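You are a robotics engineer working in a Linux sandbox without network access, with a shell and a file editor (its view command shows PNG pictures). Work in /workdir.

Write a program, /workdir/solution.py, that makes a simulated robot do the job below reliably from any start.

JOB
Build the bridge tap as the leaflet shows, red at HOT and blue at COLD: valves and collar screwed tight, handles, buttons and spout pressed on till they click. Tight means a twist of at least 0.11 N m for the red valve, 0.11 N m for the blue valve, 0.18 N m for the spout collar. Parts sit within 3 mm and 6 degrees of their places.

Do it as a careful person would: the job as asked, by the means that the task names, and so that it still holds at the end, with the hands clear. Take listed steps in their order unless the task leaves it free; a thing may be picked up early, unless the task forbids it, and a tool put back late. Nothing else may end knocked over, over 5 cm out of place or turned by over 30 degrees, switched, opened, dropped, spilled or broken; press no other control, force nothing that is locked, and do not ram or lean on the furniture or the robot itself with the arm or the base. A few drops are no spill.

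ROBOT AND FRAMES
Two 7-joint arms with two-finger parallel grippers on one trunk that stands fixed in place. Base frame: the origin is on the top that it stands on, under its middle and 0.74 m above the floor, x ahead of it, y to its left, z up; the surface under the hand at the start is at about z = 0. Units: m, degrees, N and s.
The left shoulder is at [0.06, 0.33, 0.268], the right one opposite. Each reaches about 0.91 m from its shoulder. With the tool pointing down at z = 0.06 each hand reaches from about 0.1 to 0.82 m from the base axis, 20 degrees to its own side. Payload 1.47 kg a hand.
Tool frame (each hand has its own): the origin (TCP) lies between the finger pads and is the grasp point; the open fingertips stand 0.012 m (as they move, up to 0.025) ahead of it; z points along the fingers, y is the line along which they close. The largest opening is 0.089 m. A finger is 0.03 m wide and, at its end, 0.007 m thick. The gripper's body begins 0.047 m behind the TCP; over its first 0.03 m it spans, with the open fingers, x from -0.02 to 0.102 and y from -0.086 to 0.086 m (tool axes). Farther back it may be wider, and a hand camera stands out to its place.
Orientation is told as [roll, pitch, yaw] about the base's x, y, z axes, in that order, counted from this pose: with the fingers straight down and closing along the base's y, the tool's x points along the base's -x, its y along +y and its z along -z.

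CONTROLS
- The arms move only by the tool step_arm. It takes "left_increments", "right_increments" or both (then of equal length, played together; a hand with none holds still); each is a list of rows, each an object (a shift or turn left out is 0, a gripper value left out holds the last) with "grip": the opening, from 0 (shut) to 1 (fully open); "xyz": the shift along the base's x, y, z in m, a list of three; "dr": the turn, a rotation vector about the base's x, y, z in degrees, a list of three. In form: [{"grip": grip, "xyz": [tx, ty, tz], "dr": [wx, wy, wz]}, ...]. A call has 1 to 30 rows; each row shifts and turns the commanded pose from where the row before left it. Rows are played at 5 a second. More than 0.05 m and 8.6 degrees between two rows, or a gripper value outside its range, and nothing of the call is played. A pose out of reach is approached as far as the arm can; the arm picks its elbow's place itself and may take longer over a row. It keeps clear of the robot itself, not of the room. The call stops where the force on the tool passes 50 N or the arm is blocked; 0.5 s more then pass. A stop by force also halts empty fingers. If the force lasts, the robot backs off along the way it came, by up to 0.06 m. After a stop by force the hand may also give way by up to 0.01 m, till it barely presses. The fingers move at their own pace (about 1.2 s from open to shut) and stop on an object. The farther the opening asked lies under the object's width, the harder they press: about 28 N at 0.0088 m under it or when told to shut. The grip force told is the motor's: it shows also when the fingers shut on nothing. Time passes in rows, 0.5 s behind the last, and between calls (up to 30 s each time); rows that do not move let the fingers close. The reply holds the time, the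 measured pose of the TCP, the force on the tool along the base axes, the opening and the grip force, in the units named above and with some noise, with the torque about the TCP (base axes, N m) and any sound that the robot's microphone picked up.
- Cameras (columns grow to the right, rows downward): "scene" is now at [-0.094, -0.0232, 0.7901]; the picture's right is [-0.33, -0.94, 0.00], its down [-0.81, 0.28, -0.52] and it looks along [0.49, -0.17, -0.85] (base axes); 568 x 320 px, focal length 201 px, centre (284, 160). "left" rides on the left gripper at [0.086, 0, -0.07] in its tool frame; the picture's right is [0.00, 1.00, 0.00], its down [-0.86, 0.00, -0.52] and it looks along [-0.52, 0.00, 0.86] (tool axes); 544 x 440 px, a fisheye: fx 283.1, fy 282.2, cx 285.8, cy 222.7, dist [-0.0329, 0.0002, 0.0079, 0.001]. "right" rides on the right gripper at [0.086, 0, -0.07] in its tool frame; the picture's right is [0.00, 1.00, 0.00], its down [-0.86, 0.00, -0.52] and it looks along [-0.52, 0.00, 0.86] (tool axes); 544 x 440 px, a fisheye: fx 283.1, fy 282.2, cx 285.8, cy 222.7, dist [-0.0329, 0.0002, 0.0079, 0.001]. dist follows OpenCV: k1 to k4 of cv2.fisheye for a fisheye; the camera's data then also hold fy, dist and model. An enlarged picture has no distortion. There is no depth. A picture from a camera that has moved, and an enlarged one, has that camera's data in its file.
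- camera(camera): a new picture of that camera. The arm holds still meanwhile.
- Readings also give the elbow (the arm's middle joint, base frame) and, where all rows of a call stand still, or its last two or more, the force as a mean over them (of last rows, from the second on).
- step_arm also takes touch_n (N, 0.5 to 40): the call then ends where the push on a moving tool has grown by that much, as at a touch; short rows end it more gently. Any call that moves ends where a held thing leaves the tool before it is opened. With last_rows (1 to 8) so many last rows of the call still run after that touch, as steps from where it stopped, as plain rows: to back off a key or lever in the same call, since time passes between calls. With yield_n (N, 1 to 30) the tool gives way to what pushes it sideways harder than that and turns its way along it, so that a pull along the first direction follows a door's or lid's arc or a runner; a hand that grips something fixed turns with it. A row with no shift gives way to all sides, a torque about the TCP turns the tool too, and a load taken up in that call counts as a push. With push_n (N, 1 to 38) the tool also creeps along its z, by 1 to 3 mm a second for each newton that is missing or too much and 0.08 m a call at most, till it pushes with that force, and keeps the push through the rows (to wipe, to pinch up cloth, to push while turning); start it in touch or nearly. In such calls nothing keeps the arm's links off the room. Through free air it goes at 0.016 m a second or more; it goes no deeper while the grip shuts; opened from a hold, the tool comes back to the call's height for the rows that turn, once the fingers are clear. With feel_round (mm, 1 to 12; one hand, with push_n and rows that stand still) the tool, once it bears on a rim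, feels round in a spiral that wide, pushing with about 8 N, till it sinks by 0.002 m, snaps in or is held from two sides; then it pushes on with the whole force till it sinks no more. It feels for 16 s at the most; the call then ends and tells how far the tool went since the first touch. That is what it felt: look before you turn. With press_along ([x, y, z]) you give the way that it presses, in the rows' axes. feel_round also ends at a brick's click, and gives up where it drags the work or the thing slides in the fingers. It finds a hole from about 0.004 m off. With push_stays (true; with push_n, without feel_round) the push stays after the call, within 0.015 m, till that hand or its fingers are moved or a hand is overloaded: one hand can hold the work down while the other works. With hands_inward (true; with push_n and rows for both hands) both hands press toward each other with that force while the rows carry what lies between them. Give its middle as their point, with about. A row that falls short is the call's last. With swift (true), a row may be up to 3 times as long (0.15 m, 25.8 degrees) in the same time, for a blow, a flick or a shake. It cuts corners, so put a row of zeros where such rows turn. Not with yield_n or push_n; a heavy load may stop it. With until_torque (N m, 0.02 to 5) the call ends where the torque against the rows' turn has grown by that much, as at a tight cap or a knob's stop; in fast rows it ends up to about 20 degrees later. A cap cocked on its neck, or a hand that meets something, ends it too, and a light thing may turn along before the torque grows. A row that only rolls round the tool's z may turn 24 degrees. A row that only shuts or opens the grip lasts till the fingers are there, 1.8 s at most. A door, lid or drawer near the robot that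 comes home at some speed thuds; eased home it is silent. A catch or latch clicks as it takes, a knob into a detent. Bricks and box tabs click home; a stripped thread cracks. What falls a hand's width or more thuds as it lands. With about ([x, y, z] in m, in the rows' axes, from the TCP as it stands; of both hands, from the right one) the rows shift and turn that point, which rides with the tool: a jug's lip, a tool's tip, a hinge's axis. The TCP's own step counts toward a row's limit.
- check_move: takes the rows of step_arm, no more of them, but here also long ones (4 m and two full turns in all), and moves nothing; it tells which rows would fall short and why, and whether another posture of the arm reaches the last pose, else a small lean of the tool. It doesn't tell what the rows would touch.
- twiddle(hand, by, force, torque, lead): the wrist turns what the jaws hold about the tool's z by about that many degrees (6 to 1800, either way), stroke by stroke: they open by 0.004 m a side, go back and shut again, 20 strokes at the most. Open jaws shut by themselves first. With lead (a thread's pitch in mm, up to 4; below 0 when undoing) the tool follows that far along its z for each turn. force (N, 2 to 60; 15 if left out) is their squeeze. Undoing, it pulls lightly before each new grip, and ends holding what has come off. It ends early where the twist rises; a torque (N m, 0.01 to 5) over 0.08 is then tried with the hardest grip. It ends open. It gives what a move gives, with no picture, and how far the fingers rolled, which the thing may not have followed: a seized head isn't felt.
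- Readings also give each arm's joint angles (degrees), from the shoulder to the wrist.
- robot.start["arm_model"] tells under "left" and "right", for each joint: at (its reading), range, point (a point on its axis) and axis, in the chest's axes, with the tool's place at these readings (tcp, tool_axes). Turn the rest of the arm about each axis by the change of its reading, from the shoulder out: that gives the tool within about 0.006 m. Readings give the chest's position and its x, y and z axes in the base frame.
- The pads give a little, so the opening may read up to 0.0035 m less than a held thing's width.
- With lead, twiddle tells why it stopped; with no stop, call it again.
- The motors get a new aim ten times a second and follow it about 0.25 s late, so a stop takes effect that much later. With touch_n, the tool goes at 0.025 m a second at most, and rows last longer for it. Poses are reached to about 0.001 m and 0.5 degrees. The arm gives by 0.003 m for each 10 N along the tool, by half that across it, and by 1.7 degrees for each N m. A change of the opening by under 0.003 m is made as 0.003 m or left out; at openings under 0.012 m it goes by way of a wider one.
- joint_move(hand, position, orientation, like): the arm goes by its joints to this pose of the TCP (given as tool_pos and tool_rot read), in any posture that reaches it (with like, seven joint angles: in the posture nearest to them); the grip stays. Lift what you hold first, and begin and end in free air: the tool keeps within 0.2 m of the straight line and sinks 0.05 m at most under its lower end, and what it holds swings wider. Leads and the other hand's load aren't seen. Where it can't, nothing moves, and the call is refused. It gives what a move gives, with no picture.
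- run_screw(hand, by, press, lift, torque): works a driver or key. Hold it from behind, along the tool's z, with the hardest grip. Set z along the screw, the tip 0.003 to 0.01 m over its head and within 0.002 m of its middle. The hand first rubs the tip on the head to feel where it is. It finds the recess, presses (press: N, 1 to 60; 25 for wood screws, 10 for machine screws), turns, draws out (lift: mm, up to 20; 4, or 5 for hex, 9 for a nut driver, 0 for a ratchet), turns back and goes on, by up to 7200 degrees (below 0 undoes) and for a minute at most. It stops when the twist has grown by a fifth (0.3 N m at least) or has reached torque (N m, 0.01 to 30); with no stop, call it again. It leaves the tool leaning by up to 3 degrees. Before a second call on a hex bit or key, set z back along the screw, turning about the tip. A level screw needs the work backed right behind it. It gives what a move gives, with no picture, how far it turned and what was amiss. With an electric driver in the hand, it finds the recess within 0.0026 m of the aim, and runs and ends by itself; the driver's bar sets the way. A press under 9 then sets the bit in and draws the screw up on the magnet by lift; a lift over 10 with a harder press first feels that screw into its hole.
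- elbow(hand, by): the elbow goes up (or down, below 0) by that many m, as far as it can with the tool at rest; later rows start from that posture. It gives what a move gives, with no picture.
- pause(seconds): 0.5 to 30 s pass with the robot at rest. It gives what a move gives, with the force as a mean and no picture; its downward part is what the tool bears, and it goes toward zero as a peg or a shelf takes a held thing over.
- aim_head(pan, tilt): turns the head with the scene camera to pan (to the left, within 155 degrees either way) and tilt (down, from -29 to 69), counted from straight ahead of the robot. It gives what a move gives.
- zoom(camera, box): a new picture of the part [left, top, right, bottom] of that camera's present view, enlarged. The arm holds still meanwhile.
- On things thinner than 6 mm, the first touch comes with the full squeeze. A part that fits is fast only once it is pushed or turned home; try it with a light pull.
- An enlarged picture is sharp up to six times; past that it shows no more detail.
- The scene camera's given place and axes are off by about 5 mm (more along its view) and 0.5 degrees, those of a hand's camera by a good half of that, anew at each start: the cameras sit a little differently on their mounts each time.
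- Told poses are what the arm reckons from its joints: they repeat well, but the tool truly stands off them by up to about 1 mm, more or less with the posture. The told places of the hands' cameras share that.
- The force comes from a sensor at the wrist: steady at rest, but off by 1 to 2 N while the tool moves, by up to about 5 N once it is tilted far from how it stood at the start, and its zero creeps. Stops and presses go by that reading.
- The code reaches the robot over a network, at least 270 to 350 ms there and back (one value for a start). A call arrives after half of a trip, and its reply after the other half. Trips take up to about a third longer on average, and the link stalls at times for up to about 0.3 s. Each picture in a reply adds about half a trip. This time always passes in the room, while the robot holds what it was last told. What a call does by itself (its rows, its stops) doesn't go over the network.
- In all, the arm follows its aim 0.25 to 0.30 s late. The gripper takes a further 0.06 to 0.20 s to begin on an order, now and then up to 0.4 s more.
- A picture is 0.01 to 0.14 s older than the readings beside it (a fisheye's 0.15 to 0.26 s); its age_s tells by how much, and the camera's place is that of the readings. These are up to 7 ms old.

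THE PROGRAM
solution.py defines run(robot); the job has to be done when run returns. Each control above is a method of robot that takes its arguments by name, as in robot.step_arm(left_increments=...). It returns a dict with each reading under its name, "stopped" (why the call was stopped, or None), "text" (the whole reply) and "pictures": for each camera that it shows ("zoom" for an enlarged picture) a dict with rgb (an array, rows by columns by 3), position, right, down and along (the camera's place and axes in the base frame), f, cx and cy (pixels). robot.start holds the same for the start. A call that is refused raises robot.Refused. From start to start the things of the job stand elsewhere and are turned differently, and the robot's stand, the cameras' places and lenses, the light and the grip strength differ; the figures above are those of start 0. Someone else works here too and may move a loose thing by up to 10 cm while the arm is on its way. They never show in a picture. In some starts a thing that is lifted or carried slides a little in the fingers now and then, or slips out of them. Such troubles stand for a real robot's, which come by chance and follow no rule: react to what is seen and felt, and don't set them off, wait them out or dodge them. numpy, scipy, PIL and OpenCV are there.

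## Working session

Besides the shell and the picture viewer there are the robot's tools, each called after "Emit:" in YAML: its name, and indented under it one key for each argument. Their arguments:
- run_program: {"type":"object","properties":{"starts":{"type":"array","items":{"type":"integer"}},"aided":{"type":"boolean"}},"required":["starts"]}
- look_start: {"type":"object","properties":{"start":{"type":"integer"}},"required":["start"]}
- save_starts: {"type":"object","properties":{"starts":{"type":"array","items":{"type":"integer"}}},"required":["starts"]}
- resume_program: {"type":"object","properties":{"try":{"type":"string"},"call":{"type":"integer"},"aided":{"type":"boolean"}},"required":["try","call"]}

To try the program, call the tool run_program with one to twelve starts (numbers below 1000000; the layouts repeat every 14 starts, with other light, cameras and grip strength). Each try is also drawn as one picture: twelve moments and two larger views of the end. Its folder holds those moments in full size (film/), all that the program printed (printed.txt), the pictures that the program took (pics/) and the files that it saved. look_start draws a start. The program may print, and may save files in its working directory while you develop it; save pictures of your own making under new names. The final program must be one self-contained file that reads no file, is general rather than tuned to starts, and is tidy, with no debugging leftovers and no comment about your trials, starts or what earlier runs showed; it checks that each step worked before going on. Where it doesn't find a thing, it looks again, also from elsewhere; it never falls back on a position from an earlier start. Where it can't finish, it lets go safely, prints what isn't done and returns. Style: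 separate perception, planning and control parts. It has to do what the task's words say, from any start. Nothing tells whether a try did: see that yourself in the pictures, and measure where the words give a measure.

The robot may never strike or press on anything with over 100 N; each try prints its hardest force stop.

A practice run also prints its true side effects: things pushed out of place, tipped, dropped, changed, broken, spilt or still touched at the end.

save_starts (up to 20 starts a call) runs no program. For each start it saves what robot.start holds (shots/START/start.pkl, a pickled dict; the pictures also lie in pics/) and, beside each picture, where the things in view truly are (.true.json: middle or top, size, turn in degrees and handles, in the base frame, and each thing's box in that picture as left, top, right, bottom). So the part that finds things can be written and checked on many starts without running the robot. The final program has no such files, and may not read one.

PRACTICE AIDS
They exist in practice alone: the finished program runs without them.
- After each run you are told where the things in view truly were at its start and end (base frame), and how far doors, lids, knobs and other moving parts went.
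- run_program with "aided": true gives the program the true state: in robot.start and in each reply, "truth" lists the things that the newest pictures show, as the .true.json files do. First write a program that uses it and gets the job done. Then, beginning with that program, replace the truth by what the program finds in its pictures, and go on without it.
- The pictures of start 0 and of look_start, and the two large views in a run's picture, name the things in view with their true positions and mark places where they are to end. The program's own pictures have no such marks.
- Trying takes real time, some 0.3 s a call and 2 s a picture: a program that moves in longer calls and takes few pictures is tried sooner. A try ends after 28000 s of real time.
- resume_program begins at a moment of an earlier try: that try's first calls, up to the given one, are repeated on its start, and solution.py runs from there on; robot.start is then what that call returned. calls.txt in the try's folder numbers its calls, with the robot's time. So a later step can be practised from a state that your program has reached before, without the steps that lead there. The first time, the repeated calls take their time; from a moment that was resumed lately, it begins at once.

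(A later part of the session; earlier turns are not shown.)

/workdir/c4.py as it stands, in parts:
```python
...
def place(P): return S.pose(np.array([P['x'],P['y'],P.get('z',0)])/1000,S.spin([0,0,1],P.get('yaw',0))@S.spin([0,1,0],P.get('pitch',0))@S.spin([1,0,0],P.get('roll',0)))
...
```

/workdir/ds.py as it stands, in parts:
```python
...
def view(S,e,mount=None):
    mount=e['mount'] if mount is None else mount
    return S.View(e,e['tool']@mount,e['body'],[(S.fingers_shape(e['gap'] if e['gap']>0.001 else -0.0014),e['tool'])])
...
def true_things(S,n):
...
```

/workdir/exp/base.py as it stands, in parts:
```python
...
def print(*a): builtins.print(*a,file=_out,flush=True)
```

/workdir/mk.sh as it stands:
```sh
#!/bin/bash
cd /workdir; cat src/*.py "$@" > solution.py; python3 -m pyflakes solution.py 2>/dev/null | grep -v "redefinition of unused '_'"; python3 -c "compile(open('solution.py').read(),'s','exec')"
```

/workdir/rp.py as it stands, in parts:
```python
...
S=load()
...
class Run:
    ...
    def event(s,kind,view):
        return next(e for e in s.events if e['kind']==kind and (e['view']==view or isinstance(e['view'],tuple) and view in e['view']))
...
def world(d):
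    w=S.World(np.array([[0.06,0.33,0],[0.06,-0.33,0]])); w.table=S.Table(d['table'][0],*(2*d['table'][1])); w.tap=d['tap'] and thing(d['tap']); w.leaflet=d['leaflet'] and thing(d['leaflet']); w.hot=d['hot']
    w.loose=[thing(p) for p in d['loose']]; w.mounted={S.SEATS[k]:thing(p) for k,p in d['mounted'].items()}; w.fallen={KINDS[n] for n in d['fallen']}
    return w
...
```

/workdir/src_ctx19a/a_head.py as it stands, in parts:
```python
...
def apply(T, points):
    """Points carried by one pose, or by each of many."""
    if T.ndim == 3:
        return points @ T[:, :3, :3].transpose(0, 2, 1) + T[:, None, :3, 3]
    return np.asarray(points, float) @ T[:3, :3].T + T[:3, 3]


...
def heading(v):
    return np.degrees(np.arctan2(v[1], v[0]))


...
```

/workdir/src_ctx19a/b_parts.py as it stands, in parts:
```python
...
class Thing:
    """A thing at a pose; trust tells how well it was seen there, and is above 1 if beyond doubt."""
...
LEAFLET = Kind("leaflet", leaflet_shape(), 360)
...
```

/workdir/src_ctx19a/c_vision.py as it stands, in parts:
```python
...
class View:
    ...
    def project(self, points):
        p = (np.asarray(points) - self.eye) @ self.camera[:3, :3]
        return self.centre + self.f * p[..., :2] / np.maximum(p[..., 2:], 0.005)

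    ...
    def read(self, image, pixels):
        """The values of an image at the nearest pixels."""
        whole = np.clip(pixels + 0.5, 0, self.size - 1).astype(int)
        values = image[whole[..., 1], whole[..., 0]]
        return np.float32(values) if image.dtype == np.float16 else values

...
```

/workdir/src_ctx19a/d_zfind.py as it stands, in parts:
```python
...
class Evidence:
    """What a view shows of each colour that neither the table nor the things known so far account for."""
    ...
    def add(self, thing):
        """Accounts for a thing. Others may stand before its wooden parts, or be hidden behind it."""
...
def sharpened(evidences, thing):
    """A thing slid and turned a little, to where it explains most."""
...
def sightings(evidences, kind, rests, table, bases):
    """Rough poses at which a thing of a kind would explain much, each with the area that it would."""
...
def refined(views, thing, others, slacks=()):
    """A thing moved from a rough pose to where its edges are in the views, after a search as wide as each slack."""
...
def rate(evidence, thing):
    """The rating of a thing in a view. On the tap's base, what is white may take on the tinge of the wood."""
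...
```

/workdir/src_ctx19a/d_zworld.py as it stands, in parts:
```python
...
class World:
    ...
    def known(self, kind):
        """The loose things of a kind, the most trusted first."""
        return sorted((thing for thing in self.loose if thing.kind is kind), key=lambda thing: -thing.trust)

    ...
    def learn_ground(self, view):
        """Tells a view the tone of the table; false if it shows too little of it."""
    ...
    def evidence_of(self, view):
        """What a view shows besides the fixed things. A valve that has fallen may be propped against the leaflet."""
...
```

```bash
cd /workdir && export OMP_NUM_THREADS=1 OPENBLAS_NUM_THREADS=1; cut -c1-330 runs/088_start168/out.txt; sed -n 118,260p src/d_zfind.py
```

```text
   0.0 table [398.8 -208.5] 45.00000000000001 [0.4305 0.7255]
  23.0 mount [1.0 2.2 -0.7][-0.0 -0.0 0.0] 0.78
  52.2 mount [0.5 -2.2 -1.2][-0.1 -0.0 0.1] 0.82
  52.2 labels 0
  52.2 fixtures ('[339.1 -294.6]', np.float64(44.6), np.int64(0)) [555.5 93.4]
  52.2  view (4, 5, 6, 7) 2.8s valve block 1.64, valve block 0.32, spout collar 1.78, valve shroud 1.71, cross handle 1.57, cross handle 1.55, blue button 1.86, red button 1.80, blue valve 1.53, red valve 1.54 | missing ['spout block', 'swan neck spout', 'valve shroud', 'nylon bush']
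  52.2  view (11, 12, 13, 14) 3.2s cross handle 1.47, cross handle 1.51, blue valve 1.57, red button 1.76, red valve 1.58 | missing ['spout block', 'swan neck spout', 'valve shroud', 'nylon bush']
  73.5 labels 1
  81.1  view (16, 17, 18, 19) 3.4s valve shroud 1.80, spout collar 1.46 | missing ['spout block', 'valve block', 'swan neck spout', 'valve shroud', 'nylon bush']
  98.2  view (20, 21, 22, 23) 4.3s valve block 1.73, spout collar 1.74, blue valve 1.58, cross handle 1.43, red button 1.82, red valve 1.58, blue button 1.71 | missing ['spout block', 'swan neck spout', 'valve shroud', 'nylon bush']
 115.5  view (24, 25, 26, 27) 3.6s spout block 1.58, spout 1.63, spout collar 0.51, valve shroud 1.76, red button 1.88, red valve 1.52 | missing ['valve block', 'blue valve', 'valve shroud', 'nylon bush']
 125.8  view 28 2.0s  | missing ['spout block', 'valve block', 'swan neck spout', 'blue valve', 'valve shroud', 'nylon bush']
 130.9  view 29 2.1s  | missing ['spout block', 'valve block', 'swan neck spout', 'blue valve', 'valve shroud', 'nylon bush']
 130.9 table [402.4 -205.0] 45.00000000000001 [0.4355 0.7255]
 130.9 [('spout collar', '[413.7 -163.3 12.7]', np.float64(0.51)), ('valve shroud', '[317.0 -501.8 15.5]', np.float64(1.76)), ('red index button', '[294.8 -116.1 7.8]', np.float64(1.88)), ('red valve', '[174.8 -208.3 12.2]', np.float64(1.52)), ('cross handle', '[65.0 -175.0 11.0]', np.float64(1.43)), ('blue index button', '[298.
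 130.9 END troubles 0 MB [312, 157] cpu 42
def sightings(evidences, kind, rests, table, bases):
    """Rough poses at which a thing of a kind would explain much, each with the area that it would."""
    points, normals, colours, area = kind.shape.skin
    spacing, found = spacing_of(kind), []
    grid = table.cells(spacing)
    for tilt, roll in rests:
        poses = rest_poses(kind, tilt, roll, np.degrees(1.3 * spacing / kind.shape.radius) + 5)
        rest, cells = poses[0], grid + UP * floor_under(grid, kind, False, bases)[:, None]
        if kind.bed and tilt == 0:
            cells = np.vstack([holes_for(kind, bases), cells[:0 if kind is SPOUT else None]])
        middles = cells + UP * apply(rest, kind.shape.middle)[2]
        cells = cells[np.any([evidence.near(middles, kind) for evidence in evidences], axis=0)]
        some = np.flatnonzero(normals @ rest[2, :3] > -0.4)[::9]
        gains, whole = np.zeros((2, len(poses), len(cells)))
        for evidence in evidences:
            sight = np.float32(unit(evidence.view.eye - cells) * area * 9)
            for k, T in enumerate(poses):
                facing = np.maximum(sight @ np.float32(T[:3, :3] @ normals[some].T), 0)
                gains[k] += (evidence.gain(apply(T, points[some]), colours[some], cells) * facing).sum(1)
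                whole[k] = np.maximum(whole[k], facing.sum(1))
        gains[gains < (0.1 if usual(Thing(kind, rest)) else 0.3) * whole] = 0
        for _ in range(8):
            if gains.max(initial=0) > 0:
                k, cell = np.unravel_index(gains.argmax(), gains.shape)
                found.append((gains[k, cell], Thing(kind, shifted(poses[k], cells[cell]))))
                gains[:, np.linalg.norm(cells - cells[cell], axis=1) < min(0.6 * kind.shape.radius, 0.05)] = 0
    return sorted(found, key=lambda sighting: -sighting[0])


def resting(thing, T, floor):
    """The place function for a thing that rests at a height and may slide, turn and rock."""
    kind, axis = thing.kind, T[:3, 2]
    lying = abs(axis[2]) < 0.94
    turns = [UP * np.degrees(0.003 / kind.shape.radius)] if lying or kind.period else []
    if lying and kind is not SPOUT:
        turns += [unit(np.cross(UP, axis)) * 4] + [axis * 15] * (kind.period > 0)
    elif kind.bed and not lying:
        turns += [(1.5, 0, 0), (0, 1.5, 0)]
    place, count = freed(T, np.eye(3)[:2] * 0.003, turns, kind.shape.middle)
    return (lambda numbers: settled(kind.shape, place(numbers), floor)), count


def refined(views, thing, others, slacks=()):
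    """A thing moved from a rough pose to where its edges are in the views, after a search as wide as each slack."""
    shape, T, screens = thing.kind.shape, thing.place, [other.screen for other in others]
    bearing = shape.middle if abs(T[2, 2]) < 0.3 else UP * thing.kind.height * (T[2, 2] < 0)
    floor = floor_under(apply(T, [bearing]), thing.kind, T[2, 2] > 0.94, others)[0]
    for slack in slacks:
        offsets = np.linspace(-slack, slack, 11)
        steps = np.array(list(itertools.product(offsets, offsets, [0], [0], [0], offsets / shape.radius)))
        T = best_supported([Trace(view, shape, T, screens, most=100) for view in views], nudged(T, steps), slack / 8)
    for reaches in ((0.004, 0.003, 0.002), (0.002, 0.0012, 0.0008)):
        traces = [Trace(view, shape, T, screens, most=150) for view in views]
        T = fit(traces, *resting(thing, T, floor), reaches)[0]
    return Thing(thing.kind, T)


def propped(thing, others):
    """Whether a thing can stay as it is: the spout stands only in a hole of its block."""
    misses = np.linalg.norm(holes_for(thing.kind, others) - thing.place[:3, 3], axis=1)
    return thing.kind is not SPOUT or thing.place[2, 2] < 0.7 or misses.min(initial=1) < 0.01


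@dataclass
class Rating:
    """How a view bears out a thing.

    seen is the share of it in sight, colour and edges tell how well these agree, clear is the share
    of its surroundings that is accounted for, and news the share of it that nothing else explains.
    """
    seen: float = 0.0
    colour: float = 0.0
    edges: float = 0.0
    clear: float = 0.0
    news: float = 0.0
    area: float = 0.0

    @property
    def fair(self):
        return self.seen > 0.4 and self.edges > 0.38 and (self.colour > 0.5 or self.colour > 0.35 and self.edges > 0.55)

    @property
    def good(self):
        return self.fair and self.news > 0.12

    @property
    def sure(self):
        return self.good and self.seen > 0.85 and self.clear > 0.75 and self.edges > 0.45

    @property
    def merit(self):
        return self.news * self.area * self.edges ** 2 * self.clear


def rate(evidence, thing):
    """The rating of a thing in a view. On the tap's base, what is white may take on the tinge of the wood."""
    view, screens = evidence.view, [other.screen for other in evidence.things]
    points, colours, areas = shown(view, *thing.screen, 3)
    index, trace = unhidden(view, apply(thing.place, points), screens), Trace(view, *thing.screen, screens, most=150)
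    if len(index) == 0 or len(trace) < 10 or not propped(thing, evidence.things):
        return Rating()
    points, colours, weights = apply(thing.place, points[index]), colours[index], areas[index]
    likeness = view.read(view.likeness, view.project(points))
    tinged = (colours == COLOURS.index("white")) * (thing.middle[2] > 0.03) * likeness[:, COLOURS.index("wood")]
    likeness = np.maximum(likeness[np.arange(len(index)), colours], 0.6 * tinged)
    rim, normals = trace.drawn(thing.place)
    halo = np.vstack([rim + normals * side * 0.003 * trace.scale for side in (-1, 1)])
    mask = silhouette(view, *thing.screen)
    inside = [view.read(mask, halo + off * 0.002 * trace.scale) for off in np.vstack([np.eye(2), -np.eye(2)])]
    halo = halo[~np.any(inside, axis=0) & view.read(evidence.open, halo)]
    return Rating(weights.sum() / areas.sum(), weights @ likeness / weights.sum(),
                  trace.support(thing.place, 0.0006).mean(),
                  np.mean(view.read(evidence.explained, halo) > 0.25) if len(halo) else 1.0,
                  weights @ evidence.gain(points, colours) / weights.sum(), weights.sum())


def usual(thing):
    """Whether a thing rests as it was set out, and not as it may after a fall."""
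    return any(abs(angle(thing.place[:3, 2], UP) - tilt) < 20 for tilt, _ in thing.kind.rests)


def winners(evidence, guesses):
    """Lets rough guesses compete for the unexplained pixels; gives those that hold."""
    queue, won = [(0.8 * gain, thing, None) for gain, thing in guesses], []
    while queue:
        _, thing, rivals = queue.pop(max(range(len(queue)), key=lambda k: queue[k][0]))
        if rivals is None:
            points, colours, areas = shown(evidence.view, *thing.screen, 7)
            if evidence.gain(apply(thing.place, points), colours) @ areas <= 0.1 * areas.sum():
                continue
            roughs = [sharpened([evidence], thing)] + ([thing] if thing.trust > 0 else [])
            thing = max((refined([evidence.view], rough, evidence.things) for rough in roughs),
                        key=lambda option: rate(evidence, option).merit)
        rating = rate(evidence, thing)
        if rating.good and rivals == len(won):
            thing.trust = rating.sure + rating.seen * rating.edges * rating.clear
            evidence.add(thing)
            won.append(thing)
        elif rating.good:
            queue.append((rating.merit * (1 if usual(thing) else 0.7), thing, len(won)))
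    return won
```

```bash
cd /workdir && export OMP_NUM_THREADS=1 OPENBLAS_NUM_THREADS=1; python3 rp.py 088_start168 4 11 16 24 28 29; sed -n 1,11p src/c_vision.py; sed -n 29,66p src/c_vision.py
```

```text
# ======================================================================
# PERCEPTION
# ======================================================================

# Each colour as a stretch between two pairs of colour ratios, counted from the table's, and its width.
HUES = {"table": ((0, 0), (0.1, 0.07), 0.08), "copper": ((0.12, -0.015), (0.72, 0.215), 0.09),
        "wood": ((0.22, 0.11), (0.42, 0.2), 0.065), "brass": ((0.15, 0.13), (0.4, 0.36), 0.12),
        "red": ((0.75, 0), (1.7, 0.13), 0.17), "blue": ((-0.15, -0.24), (-0.8, -0.52), 0.17),
        "white": ((0.02, -0.08), (0.16, 0), 0.08), "paper": ((0.1, -0.04), (0.24, 0.06), 0.075)}


    def tones(self):
        """Brightness and two colour ratios, on a log scale so that shade matters little."""
        log = cv2.GaussianBlur(np.log(self.rgb.astype(np.float32) + 24), (0, 0), 0.8)
        r, g, b = np.moveaxis(log, 2, 0)
        return np.dstack([(r + g + b) / 3 * 0.6, (r - g) * 1.3, (g - b) * 0.7])

    def likeness(self):
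        """For each pixel and each of the colours, how much it looks like it: 0 to 1."""
        light, ratios = self.tones[..., 0] - self.ground[0], self.tones[..., 1:] - self.ground[1:]
        maps = {"dark": np.clip(-(light + 0.45) / 0.15, 0, 1)}
        for colour, (start, end, width) in HUES.items():
            off, run = ratios - np.float32(start), np.float32(end) - np.float32(start)
            off -= np.clip(off @ run / (run @ run), 0, 1)[..., None] * run
            maps[colour] = 1 / (1 + ((off[..., 0] ** 2 + off[..., 1] ** 2) / width ** 2) ** 2)
        reach = min(int(0.035 * self.f / self.eye[2]), 120)
        around = cv2.medianBlur(np.uint8(np.clip(light * 100 + 128, 0, 255)), 2 * reach + 1)
        bright = np.clip((light - (around.astype(np.float32) - 128) / 100 - 0.03) / 0.07, 0, 1)
        maps["table"] = np.maximum(maps["table"] * (1 - 0.8 * bright), 0.5 * maps["dark"])
        for metal in ("copper", "brass"):
            maps[metal] = np.maximum(maps[metal], 0.9 * bright * maps["white"])
        maps["paper"] = np.maximum(maps["paper"], 0.6 * (1 - maps["table"]))
        maps["white"] = np.maximum(maps["white"] * (0.6 + 0.4 * bright) * (1 - maps["dark"]), 0.9 * maps["table"])
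        return np.dstack([np.float16(maps.pop(colour)) for colour in COLOURS])

    def slope(self, blur):
        """The change of the tones along columns and rows over a distance of so many pixels; the newest are kept."""
        blur = float(max(1, round(blur)))
        if blur not in self.slopes:
            self.slopes = dict(list(self.slopes.items())[-(1 if self.size[0] > 600 else 4):])
            slope = self.slopes[blur] = np.empty(self.tones.shape[:2] + (2, 3), np.float16)
            for k in range(3):
                soft = cv2.GaussianBlur(self.tones[..., k], (0, 0), blur) * (2.5 * blur)
                slope[..., 0, k], slope[..., 1, k] = np.gradient(soft, axis=(1, 0))
        return self.slopes[blur]
```

View /workdir/m.png

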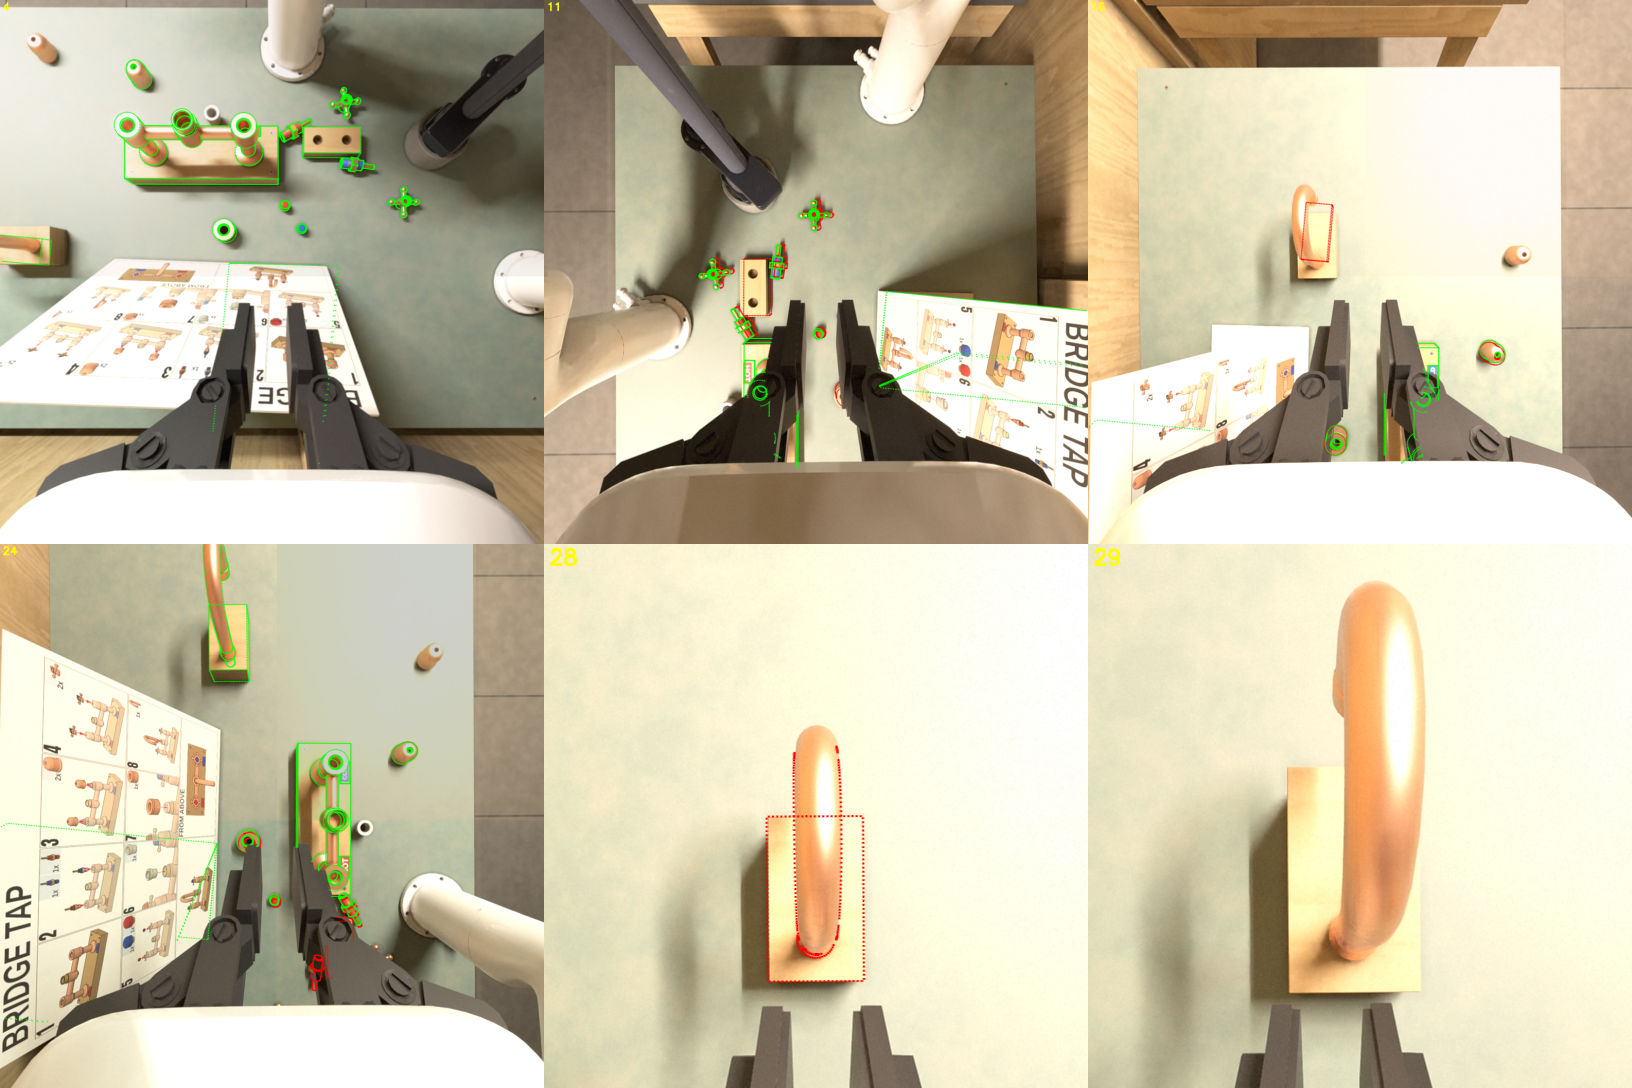

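```bash
cd /workdir && export OMP_NUM_THREADS=1 OPENBLAS_NUM_THREADS=1; cat > t103.py <<'E'
from rp import *
np.set_printoptions(precision=2,suppress=True,linewidth=200)
r=Run('088_start168')
w0=world(r.event('update',28)['world']); blk=w0.known(S.SPOUT_BLOCK)[0]; sp=w0.known(S.SPOUT)[0]
for i in (16,24,28,29):
    e=r.event('update',i); w=world(e['world']); v=r.view(e['view']); w.learn_ground(v); ev=w.evidence_of(v)
    b=S.refined([v],S.Thing(blk.kind,blk.place),[]); print(i,'ground',v.ground,'block',S.rate(ev,b))
    ev.add(b); s=S.refined([v],S.Thing(sp.kind,sp.place),ev.things); print('   spout',S.rate(ev,s))
    px=v.project(S.apply(b.place,np.array([[-.04,.025,.04],[0,-.025,.04],[.05,-.025,.04],[0,.1,0],[0,-.1,0]]))); print('   rgb',[tuple(x) for x in v.read(v.rgb,px).tolist()], (v.read(v.tones,px)-v.ground)[:,1:].round(2).tolist())
e=r.event('update',4); w=world(e['world']); views=[r.view((4,5,6,7)),r.view((11,12,13,14))]
import ds
true=[t for t in ds.true_things(S,0) if t.kind is S.LEAFLET][0]
L=w.leaflet; w.leaflet=None; tap=w.tap; w.tap=None
for v in views: w.learn_ground(v); print(v.ground)
evs=[S.Evidence(v,w.table,[tap]) for v in views]
t=S.refined(views,true,[tap],(0.012,))
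for name,x in (('found',L),('true',t)): print(name,x.place[:2,3],S.heading(x.place[:3,0]),[S.rate(ev,x) for ev in evs])
for g,x in S.sightings(evs,S.LEAFLET,S.LEAFLET.rests,w.table,[]):
    y=S.refined(views,S.sharpened(evs,x),[tap],(0.04,0.012)); print('%.4f'%g,x.place[:2,3],'%.0f'%S.heading(x.place[:3,0]),'->',y.place[:2,3],'%.0f'%S.heading(y.place[:3,0]),[('%.2f %.2f %.5f'%(q.seen,q.edges,q.merit)) for q in (S.rate(ev,y) for ev in evs)])
E
python3 t103.py 2>&1 | sed -E 's/np.float(16|32|64)\(([-0-9.]{1,5})[0-9e.-]*\)/\2/g'; sed -n 66,142p src/c_vision.py
```

```text
16 ground [3.31 0.03 0.12] block Rating(seen=1.0, colour=0.195, edges=0.456, clear=0.813, news=-0.09, area=0.009)
   spout Rating(seen=1.0, colour=0.622, edges=0.585, clear=0.905, news=0.293, area=0.004)
   rgb [(253.25, 254.375, 187.25), (207.875, 119.1875, 70.8125), (217.375, 148.875, 82.3125), (254.25, 247.875, 209.375), (176.125, 169.125, 132.875)] [[-0.029999999329447746, 0.07999999821186066], [0.5899999737739563, 0.17000000178813934], [0.4099999964237213, 0.2199999988079071], [0.009999999776482582, -0.009999999776482582], [0.019999999552965164, 0.029999999329447746]]
24 ground [3.18 0.01 0.12] block Rating(seen=1.0, colour=0.727, edges=0.615, clear=0.940, news=0.616, area=0.008)
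   spout Rating(seen=0.886, colour=0.916, edges=0.703, clear=1.0, news=0.736, area=0.003)
   rgb [(256.0, 217.5, 132.0), (252.875, 204.125, 120.8125), (167.75, 116.0, 65.125), (195.375, 193.125, 159.5), (133.125, 127.625, 97.625)] [[0.18000000715255737, 0.18000000715255737], [0.23000000417232513, 0.1899999976158142], [0.4000000059604645, 0.20000000298023224], [-0.0, -0.009999999776482582], [0.029999999329447746, 0.029999999329447746]]
28 ground [3.33 0.02 0.11] block Rating(seen=1.0, colour=0.136, edges=0.531, clear=0.944, news=-0.09, area=0.008)
   spout Rating(seen=1.0, colour=0.555, edges=0.636, clear=0.726, news=0.225, area=0.003)
   rgb [(255, 255, 207), (255, 255, 188), (219, 151, 85), (255, 255, 225), (183, 174, 136)] [[-0.019999999552965164, 0.029999999329447746], [-0.019999999552965164, 0.09000000357627869], [0.4099999964237213, 0.23000000417232513], [-0.019999999552965164, -0.019999999552965164], [0.029999999329447746, 0.03999999910593033]]
29 ground [3.32 0.03 0.11] block Rating(seen=1.0, colour=0.201, edges=0.581, clear=0.920, news=0.073, area=0.009)
   spout Rating(seen=1.0, colour=0.618, edges=0.543, clear=0.731, news=0.319, area=0.004)
   rgb [(255, 207, 140), (255, 254, 185), (213, 146, 81), (255, 255, 223), (175, 165, 129)] [[0.2199999988079071, 0.14000000059604645], [-0.029999999329447746, 0.10000000149011612], [0.4000000059604645, 0.23000000417232513], [-0.029999999329447746, -0.019999999552965164], [0.029999999329447746, 0.03999999910593033]]
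[ 3.24 -0.    0.06]
[3.1  0.03 0.13]
found [0.56 0.09] 129.25887238712173 [Rating(seen=0.494, colour=0.734, edges=0.285, clear=0.946, news=0.177, area=0.030), Rating(seen=0.918, colour=0.522, edges=0.401, clear=0.44, news=0.149, area=0.046)]
true [ 0.53 -0.06] 42.92915085542158 [Rating(seen=0.781, colour=0.605, edges=0.557, clear=0.990, news=-0.13, area=0.062), Rating(seen=0.597, colour=0.563, edges=0.731, clear=0.923, news=0.144, area=0.061)]
0.0379 [0.52 0.11] 106 -> [0.57 0.09] 123 ['0.49 0.24 0.00018', '0.88 0.20 0.00013']
0.0304 [0.49 0.05] 116 -> [0.56 0.09] 129 ['0.49 0.29 0.00042', '0.92 0.40 0.00049']
0.0294 [0.55 0.05] 11 -> [0.54 0.08] -12 ['0.56 0.15 -0.00007', '0.57 0.07 0.00002']
0.0255 [0.59 0.09] 127 -> [0.56 0.09] 129 ['0.49 0.29 0.00042', '0.92 0.40 0.00049']
0.0234 [0.48 0.15] 148 -> [0.53 0.1 ] 137 ['0.57 0.13 0.00001', '0.94 0.16 0.00014']
0.0205 [ 0.51 -0.02] 32 -> [ 0.53 -0.05] 39 ['0.75 0.29 -0.00067', '0.59 0.22 0.00038']
0.0171 [0.44 0.08] 127 -> [0.53 0.07] 129 ['0.56 0.06 -0.00002', '0.92 0.43 0.00042']
0.0139 [0.45 0.01] 180 -> [0.43 0.07] 173 ['0.80 0.06 -0.00003', '0.91 0.06 0.00000']
    def blind(self):
        """Where the robot's arms and its mast are in the picture."""
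        rays = self.rays(np.stack(np.meshgrid(*(np.arange(1.5, n, 4) for n in self.size)), -1))
        ends = self.eye + rays * np.minimum(self.eye[2] / np.maximum(-rays[..., 2:], 1e-3), 3)
        mask = np.uint8([blocked(self.eye, row, self.body + (0, 0, 0, 0.003)) for row in ends])
        mask = cv2.resize(mask, tuple(self.size), interpolation=cv2.INTER_NEAREST)
        return silhouette(self, MAST, np.eye(4), mask) > 0

    def sees(self, pixels):
        """Which pixels are in the picture and not on the robot."""
        return self.shows(pixels) & ~self.read(self.blind, pixels)

    def commonest_tone(self, pixels):
        tones = self.read(self.tones, pixels[::1 + len(pixels) // 1000])
        alike = cdist(tones * (0.1, 1, 1), tones * (0.1, 1, 1)) < 0.05
        return np.median(tones[alike[alike.sum(1).argmax()]], axis=0)

    def project(self, points):
        p = (np.asarray(points) - self.eye) @ self.camera[:3, :3]
        return self.centre + self.f * p[..., :2] / np.maximum(p[..., 2:], 0.005)

    def rays(self, pixels):
        xy = (np.asarray(pixels, float) - self.centre) / self.f
        return unit(np.concatenate([xy, np.ones_like(xy[..., :1])], -1) @ self.camera[:3, :3].T)

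    def shows(self, pixels):
        column, row = pixels[..., 0], pixels[..., 1]
        return (column > 2) & (row > 2) & (column < self.size[0] - 3) & (row < self.size[1] - 3)

    def scale(self, point):
        """Pixels for each metre at this point."""
        return self.f / max((point - self.eye) @ self.camera[:3, 2], 0.02)

    def read(self, image, pixels):
        """The values of an image at the nearest pixels."""
        whole = np.clip(pixels + 0.5, 0, self.size - 1).astype(int)
        values = image[whole[..., 1], whole[..., 0]]
        return np.float32(values) if image.dtype == np.float16 else values

    def sample(self, image, pixels):
        """The values of an image between pixels."""
        pixels = pixels.astype(np.float32)
        return cv2.remap(image, pixels[..., 0], pixels[..., 1], cv2.INTER_LINEAR,
                         borderMode=cv2.BORDER_REPLICATE)


def blocked(eye, points, spheres):
    """Which points one of the spheres hides from an eye."""
    spheres = spheres[np.linalg.norm(spheres[:, :3] - eye, axis=1) > spheres[:, 3] + 0.012]
    towards, radii, sight = np.float32(spheres[:, :3] - eye), np.float32(spheres[:, 3]), np.float32(points - eye)
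    along = np.float32(unit(sight)) @ towards.T
    nearest = np.clip(along, 0, np.linalg.norm(sight, axis=-1, keepdims=True))
    return ((towards ** 2).sum(1) + nearest * (nearest - 2 * along) < radii ** 2).any(-1)


def stitched(views):
    """One view made of several that were taken from one place, with their exposures evened out."""
    first = views[0]
    corners = np.vstack([first.project(view.eye + view.rays([(3, 3), view.size - 4])) for view in views])
    low = np.sort(corners, 0)[len(corners) // 4 - 1]
    size = tuple((np.sort(corners, 0)[-len(corners) // 4] - low).astype(int))
    whole, filled = np.zeros(size[::-1] + (3,), np.float32), np.zeros(size[::-1], bool)
    for view in views:
        ratio = first.f / view.f
        warp = np.c_[np.eye(2) * ratio, first.centre - low - ratio * view.centre]
        part = cv2.warpAffine(view.rgb.astype(np.float32) + 1, warp, size, borderValue=(np.nan,) * 3)
        here = np.isfinite(part).all(2)
        if (here & filled).any():
            part *= np.median(whole[here & filled] / part[here & filled], axis=0)
        whole[here & ~filled] = part[here & ~filled]
        filled |= here
    cx, cy = first.centre - low + 0.5
    picture = {"rgb": np.float16(whole), "f": first.f, "cx": cx, "cy": cy}
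    return View(picture, first.camera, first.body, first.screens, first.ground)
```

```bash
cd /workdir && ./mk.sh && cmp solution.py solution_plain_087.py && echo same && wc -l solution.py && ls src
```

```text
same
3218 solution.py
a_head.py
b_parts.py
b_room.py
c_vision.py
d_table.py
d_zfind.py
d_zworld.py
e_arm.py
f_plan.py
g_grasp.py
g_look.py
h_control.py
i_crew.py
j_job.py
```

```bash
cd /workdir && cat src/d_zworld.py
```

```text
def share_seen(view, thing, others):
    """How much of the side that a thing turns to a view is in sight."""
    points, _, areas = shown(view, *thing.screen, 7)
    index = unhidden(view, apply(thing.place, points), [other.screen for other in others if other is not thing])
    return areas[index].sum() / max(areas.sum(), 1e-9)


def overlap(a, b):
    """Whether two things cannot both be where they are thought to be."""
    return any(one.kind.shape.holds(apply(inverse(one.place) @ two.place, two.kind.shape.skin[0][::7]), 0).mean() > 0.2
               for one, two in ((a, b), (b, a)) if one.kind is not two.kind.bed)


def in_fingers(view, thing, tool):
    """A part moved to where a view shows it between the fingers, and the share of its edges that agree.

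    It has most likely kept its pose, but it may have slid and swung about the pads, and rolled a little.
    The smaller it is, the less its size in the picture tells of how far away it is.
    """
    kind, shape, (x, y, z), guesses = thing.kind, thing.kind.shape, tool[:3, :3].T, []
    pads = pose(apply(tool, (0, 0, fingertip(kind.holds[0].width) - 0.01)))
    sight, rolls = unit(pads[:3, 3] - view.eye), (0, -6, 6, -12, 12) if kind is HANDLE else (0,)
    slides = np.array(list(itertools.product(range(-6, 7), range(-8, 9), range(-1, 2)))) * (0.0015, 0.0015, 0.06)
    motions = nudged(pads, np.c_[slides[:, :2] @ (x, z), np.outer(slides[:, 2], y)]) @ inverse(pads)
    shifts = (np.cross(y, sight) * 0.002, y * 0.0005, sight * min(2.5 * shape.radius ** 2, 0.002))

    def fitted(T):
        turns = [y * 3, x * (2 if kind is HANDLE else 0.7), z * 0.7] + [T[:3, 2] * 10] * (kind.period == 60)
        for reaches in ((0.002, 0.0012), (0.0012, 0.0008, 0.0005)):
            trace = Trace(view, shape, T)
            T, share = fit([trace], *freed(T, shifts, turns, apply(inverse(T), pads[:3, 3])), reaches)
        step = difference(T @ pose(shape.middle), thing.place @ pose(shape.middle))
        unlikely = (0.003 * min(np.degrees(np.linalg.norm(step[3:])), 25) + 3 * min(np.linalg.norm(step[:3]), 0.012)
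                    + 0.3 / shape.radius * min(abs(step[:3] @ sight), 0.003))
        return trace.support(T, 0.0004).mean() + 0.3 * share - unlikely if len(trace) else 0.0, share, T

    for swing, roll in itertools.product(range(-60, 61, 10), rolls):
        T = nudged(pads, np.r_[0, 0, 0, np.radians(swing * y + roll * x)]) @ inverse(pads) @ thing.place
        trace, unlikely = Trace(view, shape, T, most=120), 0.003 * min(np.hypot(swing, roll), 25)
        if len(trace) >= 20:
            support = trace.support(motions @ T, 0.0006).mean(1) - np.linalg.norm(slides * (6, 6, 0.1), axis=1)
            guesses.append((support.max() - unlikely, motions[support.argmax()] @ T))
    starts = [thing.place] + [T for _, T in sorted(guesses, key=lambda guess: -guess[0])[:4]]
    best = max(map(fitted, starts), key=lambda found: found[0])
    off = (best[2] @ pose(shape.middle))[:3, 3] - thing.middle
    deeper = [fitted(shifted(best[2], sight * depth)) for depth in (-0.0025, 0.0025, -off @ sight)]
    _, share, T = max([best, *deeper], key=lambda found: found[0])
    return Thing(kind, T), share


class World:
    """What is known of the table and of the things on it.

    loose holds the blocks and the parts that lie about, mounted the parts on the tap by their seats,
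    unsure a part that may be on its seat, and fallen the kinds that may not be standing as they were set out.
    """

    def __init__(self, feet):
        self.feet, self.votes, self.table = feet, 0, None
        self.tap, self.leaflet, self.hot = None, None, 0
        self.loose, self.mounted, self.unsure, self.fallen = [], {}, [], set()

    @property
    def built(self):
        return [self.tap, *self.mounted.values()] if self.tap else []

    @property
    def fixed(self):
        return self.built + ([self.leaflet] if self.leaflet else [])

    @property
    def things(self):
        return self.fixed + self.loose

    def blocks(self, without=None):
        likely = self.unsure + [thing for thing in self.loose if thing.trust > 0.3 or thing.kind is SPOUT]
        return self.table.blocks() + blocks_of(thing for thing in self.fixed + likely if thing is not without)

    def needed(self, kind):
        """How many things of a kind are not on the tap yet."""
        return kind.count - sum(seat.kind is kind for seat in self.mounted)

    def known(self, kind):
        """The loose things of a kind, the most trusted first."""
        return sorted((thing for thing in self.loose if thing.kind is kind), key=lambda thing: -thing.trust)

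    def missing(self):
        return [kind for kind in BLOCKS + PARTS if len(self.known(kind)) < self.needed(kind)]

    def upset(self, thing):
        """Whether a thing may be resting in a way that one view cannot tell from another, or has left in doubt."""
        return thing.kind in self.fallen and (bool(thing.kind.falls) or thing.trust < 1)

    def forget(self, thing):
        self.loose = [other for other in self.loose if other is not thing]

    def underfoot(self, points):
        """Where something small would come to lie below these points: on the table or on the tap's base."""
        return points * (1, 1, 0) + UP * floor_under(points, BUSH, False, self.built)[:, None]

    def seat_pose(self, seat, height):
        """The pose of a part on its seat, turned as on the leaflet, with its foot at a height."""
        return self.tap.place @ pose((0, seat.side * self.hot * PILLAR_SPACING, height), spin(UP, 180))

    def learn_ground(self, view):
        """Tells a view the tone of the table; false if it shows too little of it."""
        cells = self.table.cells(np.clip(view.eye[2] / 30, 0.005, 0.02))
        cells = cells[view.sees(view.project(cells))]
        cells = cells[::1 + len(cells) // 1000]
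        cells = cells[unhidden(view, cells, [thing.screen for thing in self.things])]
        if len(cells) >= 15:
            view.ground = view.commonest_tone(view.project(cells))
        return view.ground is not None

    def learn_table(self, view):
        """Takes in what a wide view shows of how far the table goes."""
        self.votes = self.votes + table_votes(view)
        self.table = find_table(self.votes, self.feet)

    def find_fixtures(self, views):
        """Looks for the tap and the leaflet in several views at once."""
        evidences, found = [Evidence(view, self.table) for view in views], []

        def merit(thing):
            ratings = [rate(evidence, thing) for evidence in evidences]
            return sum(rating.merit for rating in ratings if rating.seen > 0.3 and rating.edges > 0.35)

        for kind, slacks in ((TAP, (0.012,)), (LEAFLET, (0.04, 0.012))):
            guesses = sightings(evidences, kind, kind.rests, self.table, [])[:4]
            things = [refined(views, sharpened(evidences, guess), found, slacks) for _, guess in guesses]
            best = max(things, key=merit, default=None)
            if best is None or merit(best) <= 0:
                return
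            found.append(best)
            for evidence in evidences:
                evidence.add(best)
        self.tap, self.leaflet = found
        self.read_labels(views)

    def read_labels(self, views):
        self.tap.place, self.hot = labelled(views, self.tap)

    def evidence_of(self, view):
        """What a view shows besides the fixed things. A valve that has fallen may be propped against the leaflet."""
        evidence = Evidence(view, self.table, [self.leaflet])
        for kind in self.fallen:
            if kind.bed is VALVE_BLOCK and self.needed(kind):
                evidence.reveal(kind)
        for thing in self.built:
            evidence.add(thing)
        return evidence

    def update(self, view):
        """Takes in what a view shows of the loose things; gives those that it bears out."""
        if not self.learn_ground(view):
            return []
        evidence, kept, guesses = self.evidence_of(view), [], []
        for thing in self.loose:
            seen = share_seen(view, thing, self.things)
            if seen > 0.75:
                guesses.append(thing)
            elif seen < 0.3 or not 0 < rate(evidence, thing).colour < 0.3:
                kept.append(thing)
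        for thing in kept:
            if thing.trust > 1 or thing.kind in BLOCKS:
                evidence.add(thing)
        won = []
        for kinds in (BLOCKS, PARTS):
            found = [(np.inf, thing) for thing in guesses if thing.kind in kinds]
            for kind in (kind for kind in kinds if self.needed(kind)):
                rests = kind.rests + ((kind.falls or kind.leans) if kind in self.fallen else ())
                found += sightings([evidence], kind, rests, self.table, evidence.things)
            won += winners(evidence, found)
        for kind in (kind for kind in PARTS if kind in self.fallen):
            if sum(thing.kind is kind for thing in evidence.things) < kind.count:
                won += strays(evidence, kind, self.table)
        won = [new for new in won if not any(old.trust > new.trust and overlap(old, new) for old in kept)]
        faint = [old for old in guesses if old.trust > 0.6 and rate(evidence, old).news > 0.25]
        kept += [Thing(old.kind, old.place, old.trust - 0.6) for old in faint]
        self.loose = won + [old for old in kept if not any(overlap(old, new) for new in won)]
        return won

    def reconsider(self, views, thing):
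        """Puts in the place of a thing that may have fallen what close views make of it; gives that, or None.

        It takes views from several sides to tell how the thing rests: a single one only tells where.
        """
        self.loose = [other for other in self.loose if other.kind is not thing.kind or not overlap(other, thing)]
        evidences, new = [Evidence(view, self.table, self.things) for view in views if self.learn_ground(view)], None
        if len(views) > 1 and evidences:
            new = examined(evidences, thing)
        elif evidences:
            new = snapped(evidences[0], thing)
            new = Thing(new.kind, new.place, thing.trust) if rate(evidences[0], new).fair else None
        self.loose += [new] if new else []
        return new

    def align(self, view, seat, screens=()):
        """Moves the tap, and what is on it, to where a close view of a seat shows it.

        Gives by how much higher it seems in this view, and the share of its edges that agree.
        """
        frame, screens = self.seat_pose(seat, seat.mouth), [thing.screen for thing in self.things] + list(screens)
        traces = [Trace(view, *thing.screen, screens, frame, 400 if thing is self.tap else 150) for thing in self.built]
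        traces = [trace for trace in traces if len(trace)]
        count, fits = sum(map(len, traces)), []
        if count < 25:
            return 0.0, 0.0
        for height in (-2, 0, 2):
            steps = np.array(list(itertools.product(range(-5, 6), range(-5, 6), [height], [0], [0], [0]))) * MM
            T = best_supported(traces, nudged(frame, steps), 0.0006, 10 * np.linalg.norm(steps, axis=1) * count)
            for reaches in ((0.002, 0.0012, 0.0008), (0.0008, 0.0005), (0.0005, 0.0004)):
                T, share = fit(traces, *freed(T, np.diag((0.004, 0.004, 0.0015)), np.diag((0.2, 0.2, 0.07))), reaches)
            sharp = sum(trace.support(T, 0.0002).sum() for trace in traces) / count
            fits.append((sharp - 10 * np.linalg.norm((T - frame)[:3, 3]), share, T))
        _, share, T = max(fits, key=lambda found: found[0])
        if share <= 0.4:
            return 0.0, share
        pivot, step = pose(frame[:3, 3]), difference(T, frame)
        motion = nudged(pivot, step * (1, 1, 0, 0, 0, 1)) @ inverse(pivot)
        for thing in self.built:
            thing.place = motion @ thing.place
        return step[2], share

    def on_seat(self, view, seat, rise):
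        """The part as a close view shows it on its seat, upright or askew; None if it is not seen there."""
        leans = [np.radians(lean) * level(way) for lean in (9, 18, 27) for way in range(0, 360, 30)]
        thing, support = self.best_on_seat(view, seat, rise, [np.zeros(3)])
        bare = self.bareness(view, seat, rise)
        if max(support, bare) < 0.5:
            askew, better = self.best_on_seat(view, seat, rise, leans)
            if better > max(support + 0.1, 0.42):
                thing, support = askew, better
        return thing if support > np.clip(bare, 0.3, 0.55) else None

    def bareness(self, view, seat, rise):
        """How well a view bears out the edges of the tap that a part on its seat would hide."""
        screens = [(thing.kind.shape, raised(thing.place, rise)) for thing in self.built]
        place, support = self.seat_pose(seat, seat.rest + rise), []
        for screen in screens:
            trace = Trace(view, *screen, screens, place, most=2000)
            trace.keep(seat.kind.shape.hides(trace.points, apply(inverse(place), view.eye)))
            support += list(trace.support(place, 0.0006)) if len(trace) else []
        return np.mean(support) if len(support) >= 10 else 0.0

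    def best_on_seat(self, view, seat, rise, leans):
        """The pose on a seat, near one of these leans, that a view bears out best, and how well it does."""
        shape, period, screens = seat.kind.shape, seat.kind.period, [thing.screen for thing in self.built]
        mouth, best = self.seat_pose(seat, seat.mouth + rise), (0.0, self.seat_pose(seat, seat.rest))
        turns = range(0, period, 15) if period < 360 else range(-45, 46, 15)
        slides = np.arange(-3, 4) * MM
        twists = np.radians(np.arange(-6, 7, 6 if period < 360 else 2) if period else [0])
        depths = np.arange(seat.mouth - seat.home, -0.004, -0.006)
        sways = np.radians(np.linspace(-2, 2, 5) if seat.kind is SPOUT and len(leans) == 1 else [0])
        steps = np.array(list(itertools.product([0], [0], slides, sways, sways, twists)))
        for lean, turn, depth in itertools.product(leans, turns or [0], depths):
            T = nudged(mouth, np.r_[0, 0, 0, lean]) @ pose(-UP * depth, spin(UP, turn))
            trace = Trace(view, shape, T, screens, most=150)
            if len(trace) >= 10:
                poses = T @ nudged(np.eye(4), steps)
                support = trace.support(poses, 0.0006).mean(1)
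                best = max(best, (support.max(), poses[support.argmax()]), key=lambda found: found[0])
        T, slack = best[1], 1 if len(leans) == 1 else 4
        for _ in range(2):
            trace = Trace(view, shape, T, screens)
            place = freed(T, np.diag((0.0003 * slack, 0.0003 * slack, 0.002)),
                          [(slack, 0, 0), (0, slack, 0)] + [UP * 3] * (period > 0))
            T = fit([trace], *place, (0.0015, 0.001, 0.0006))[0]
        return Thing(seat.kind, raised(T, -rise)), float(trace.support(T, 0.0006).mean()) if len(trace) else 0.0
```

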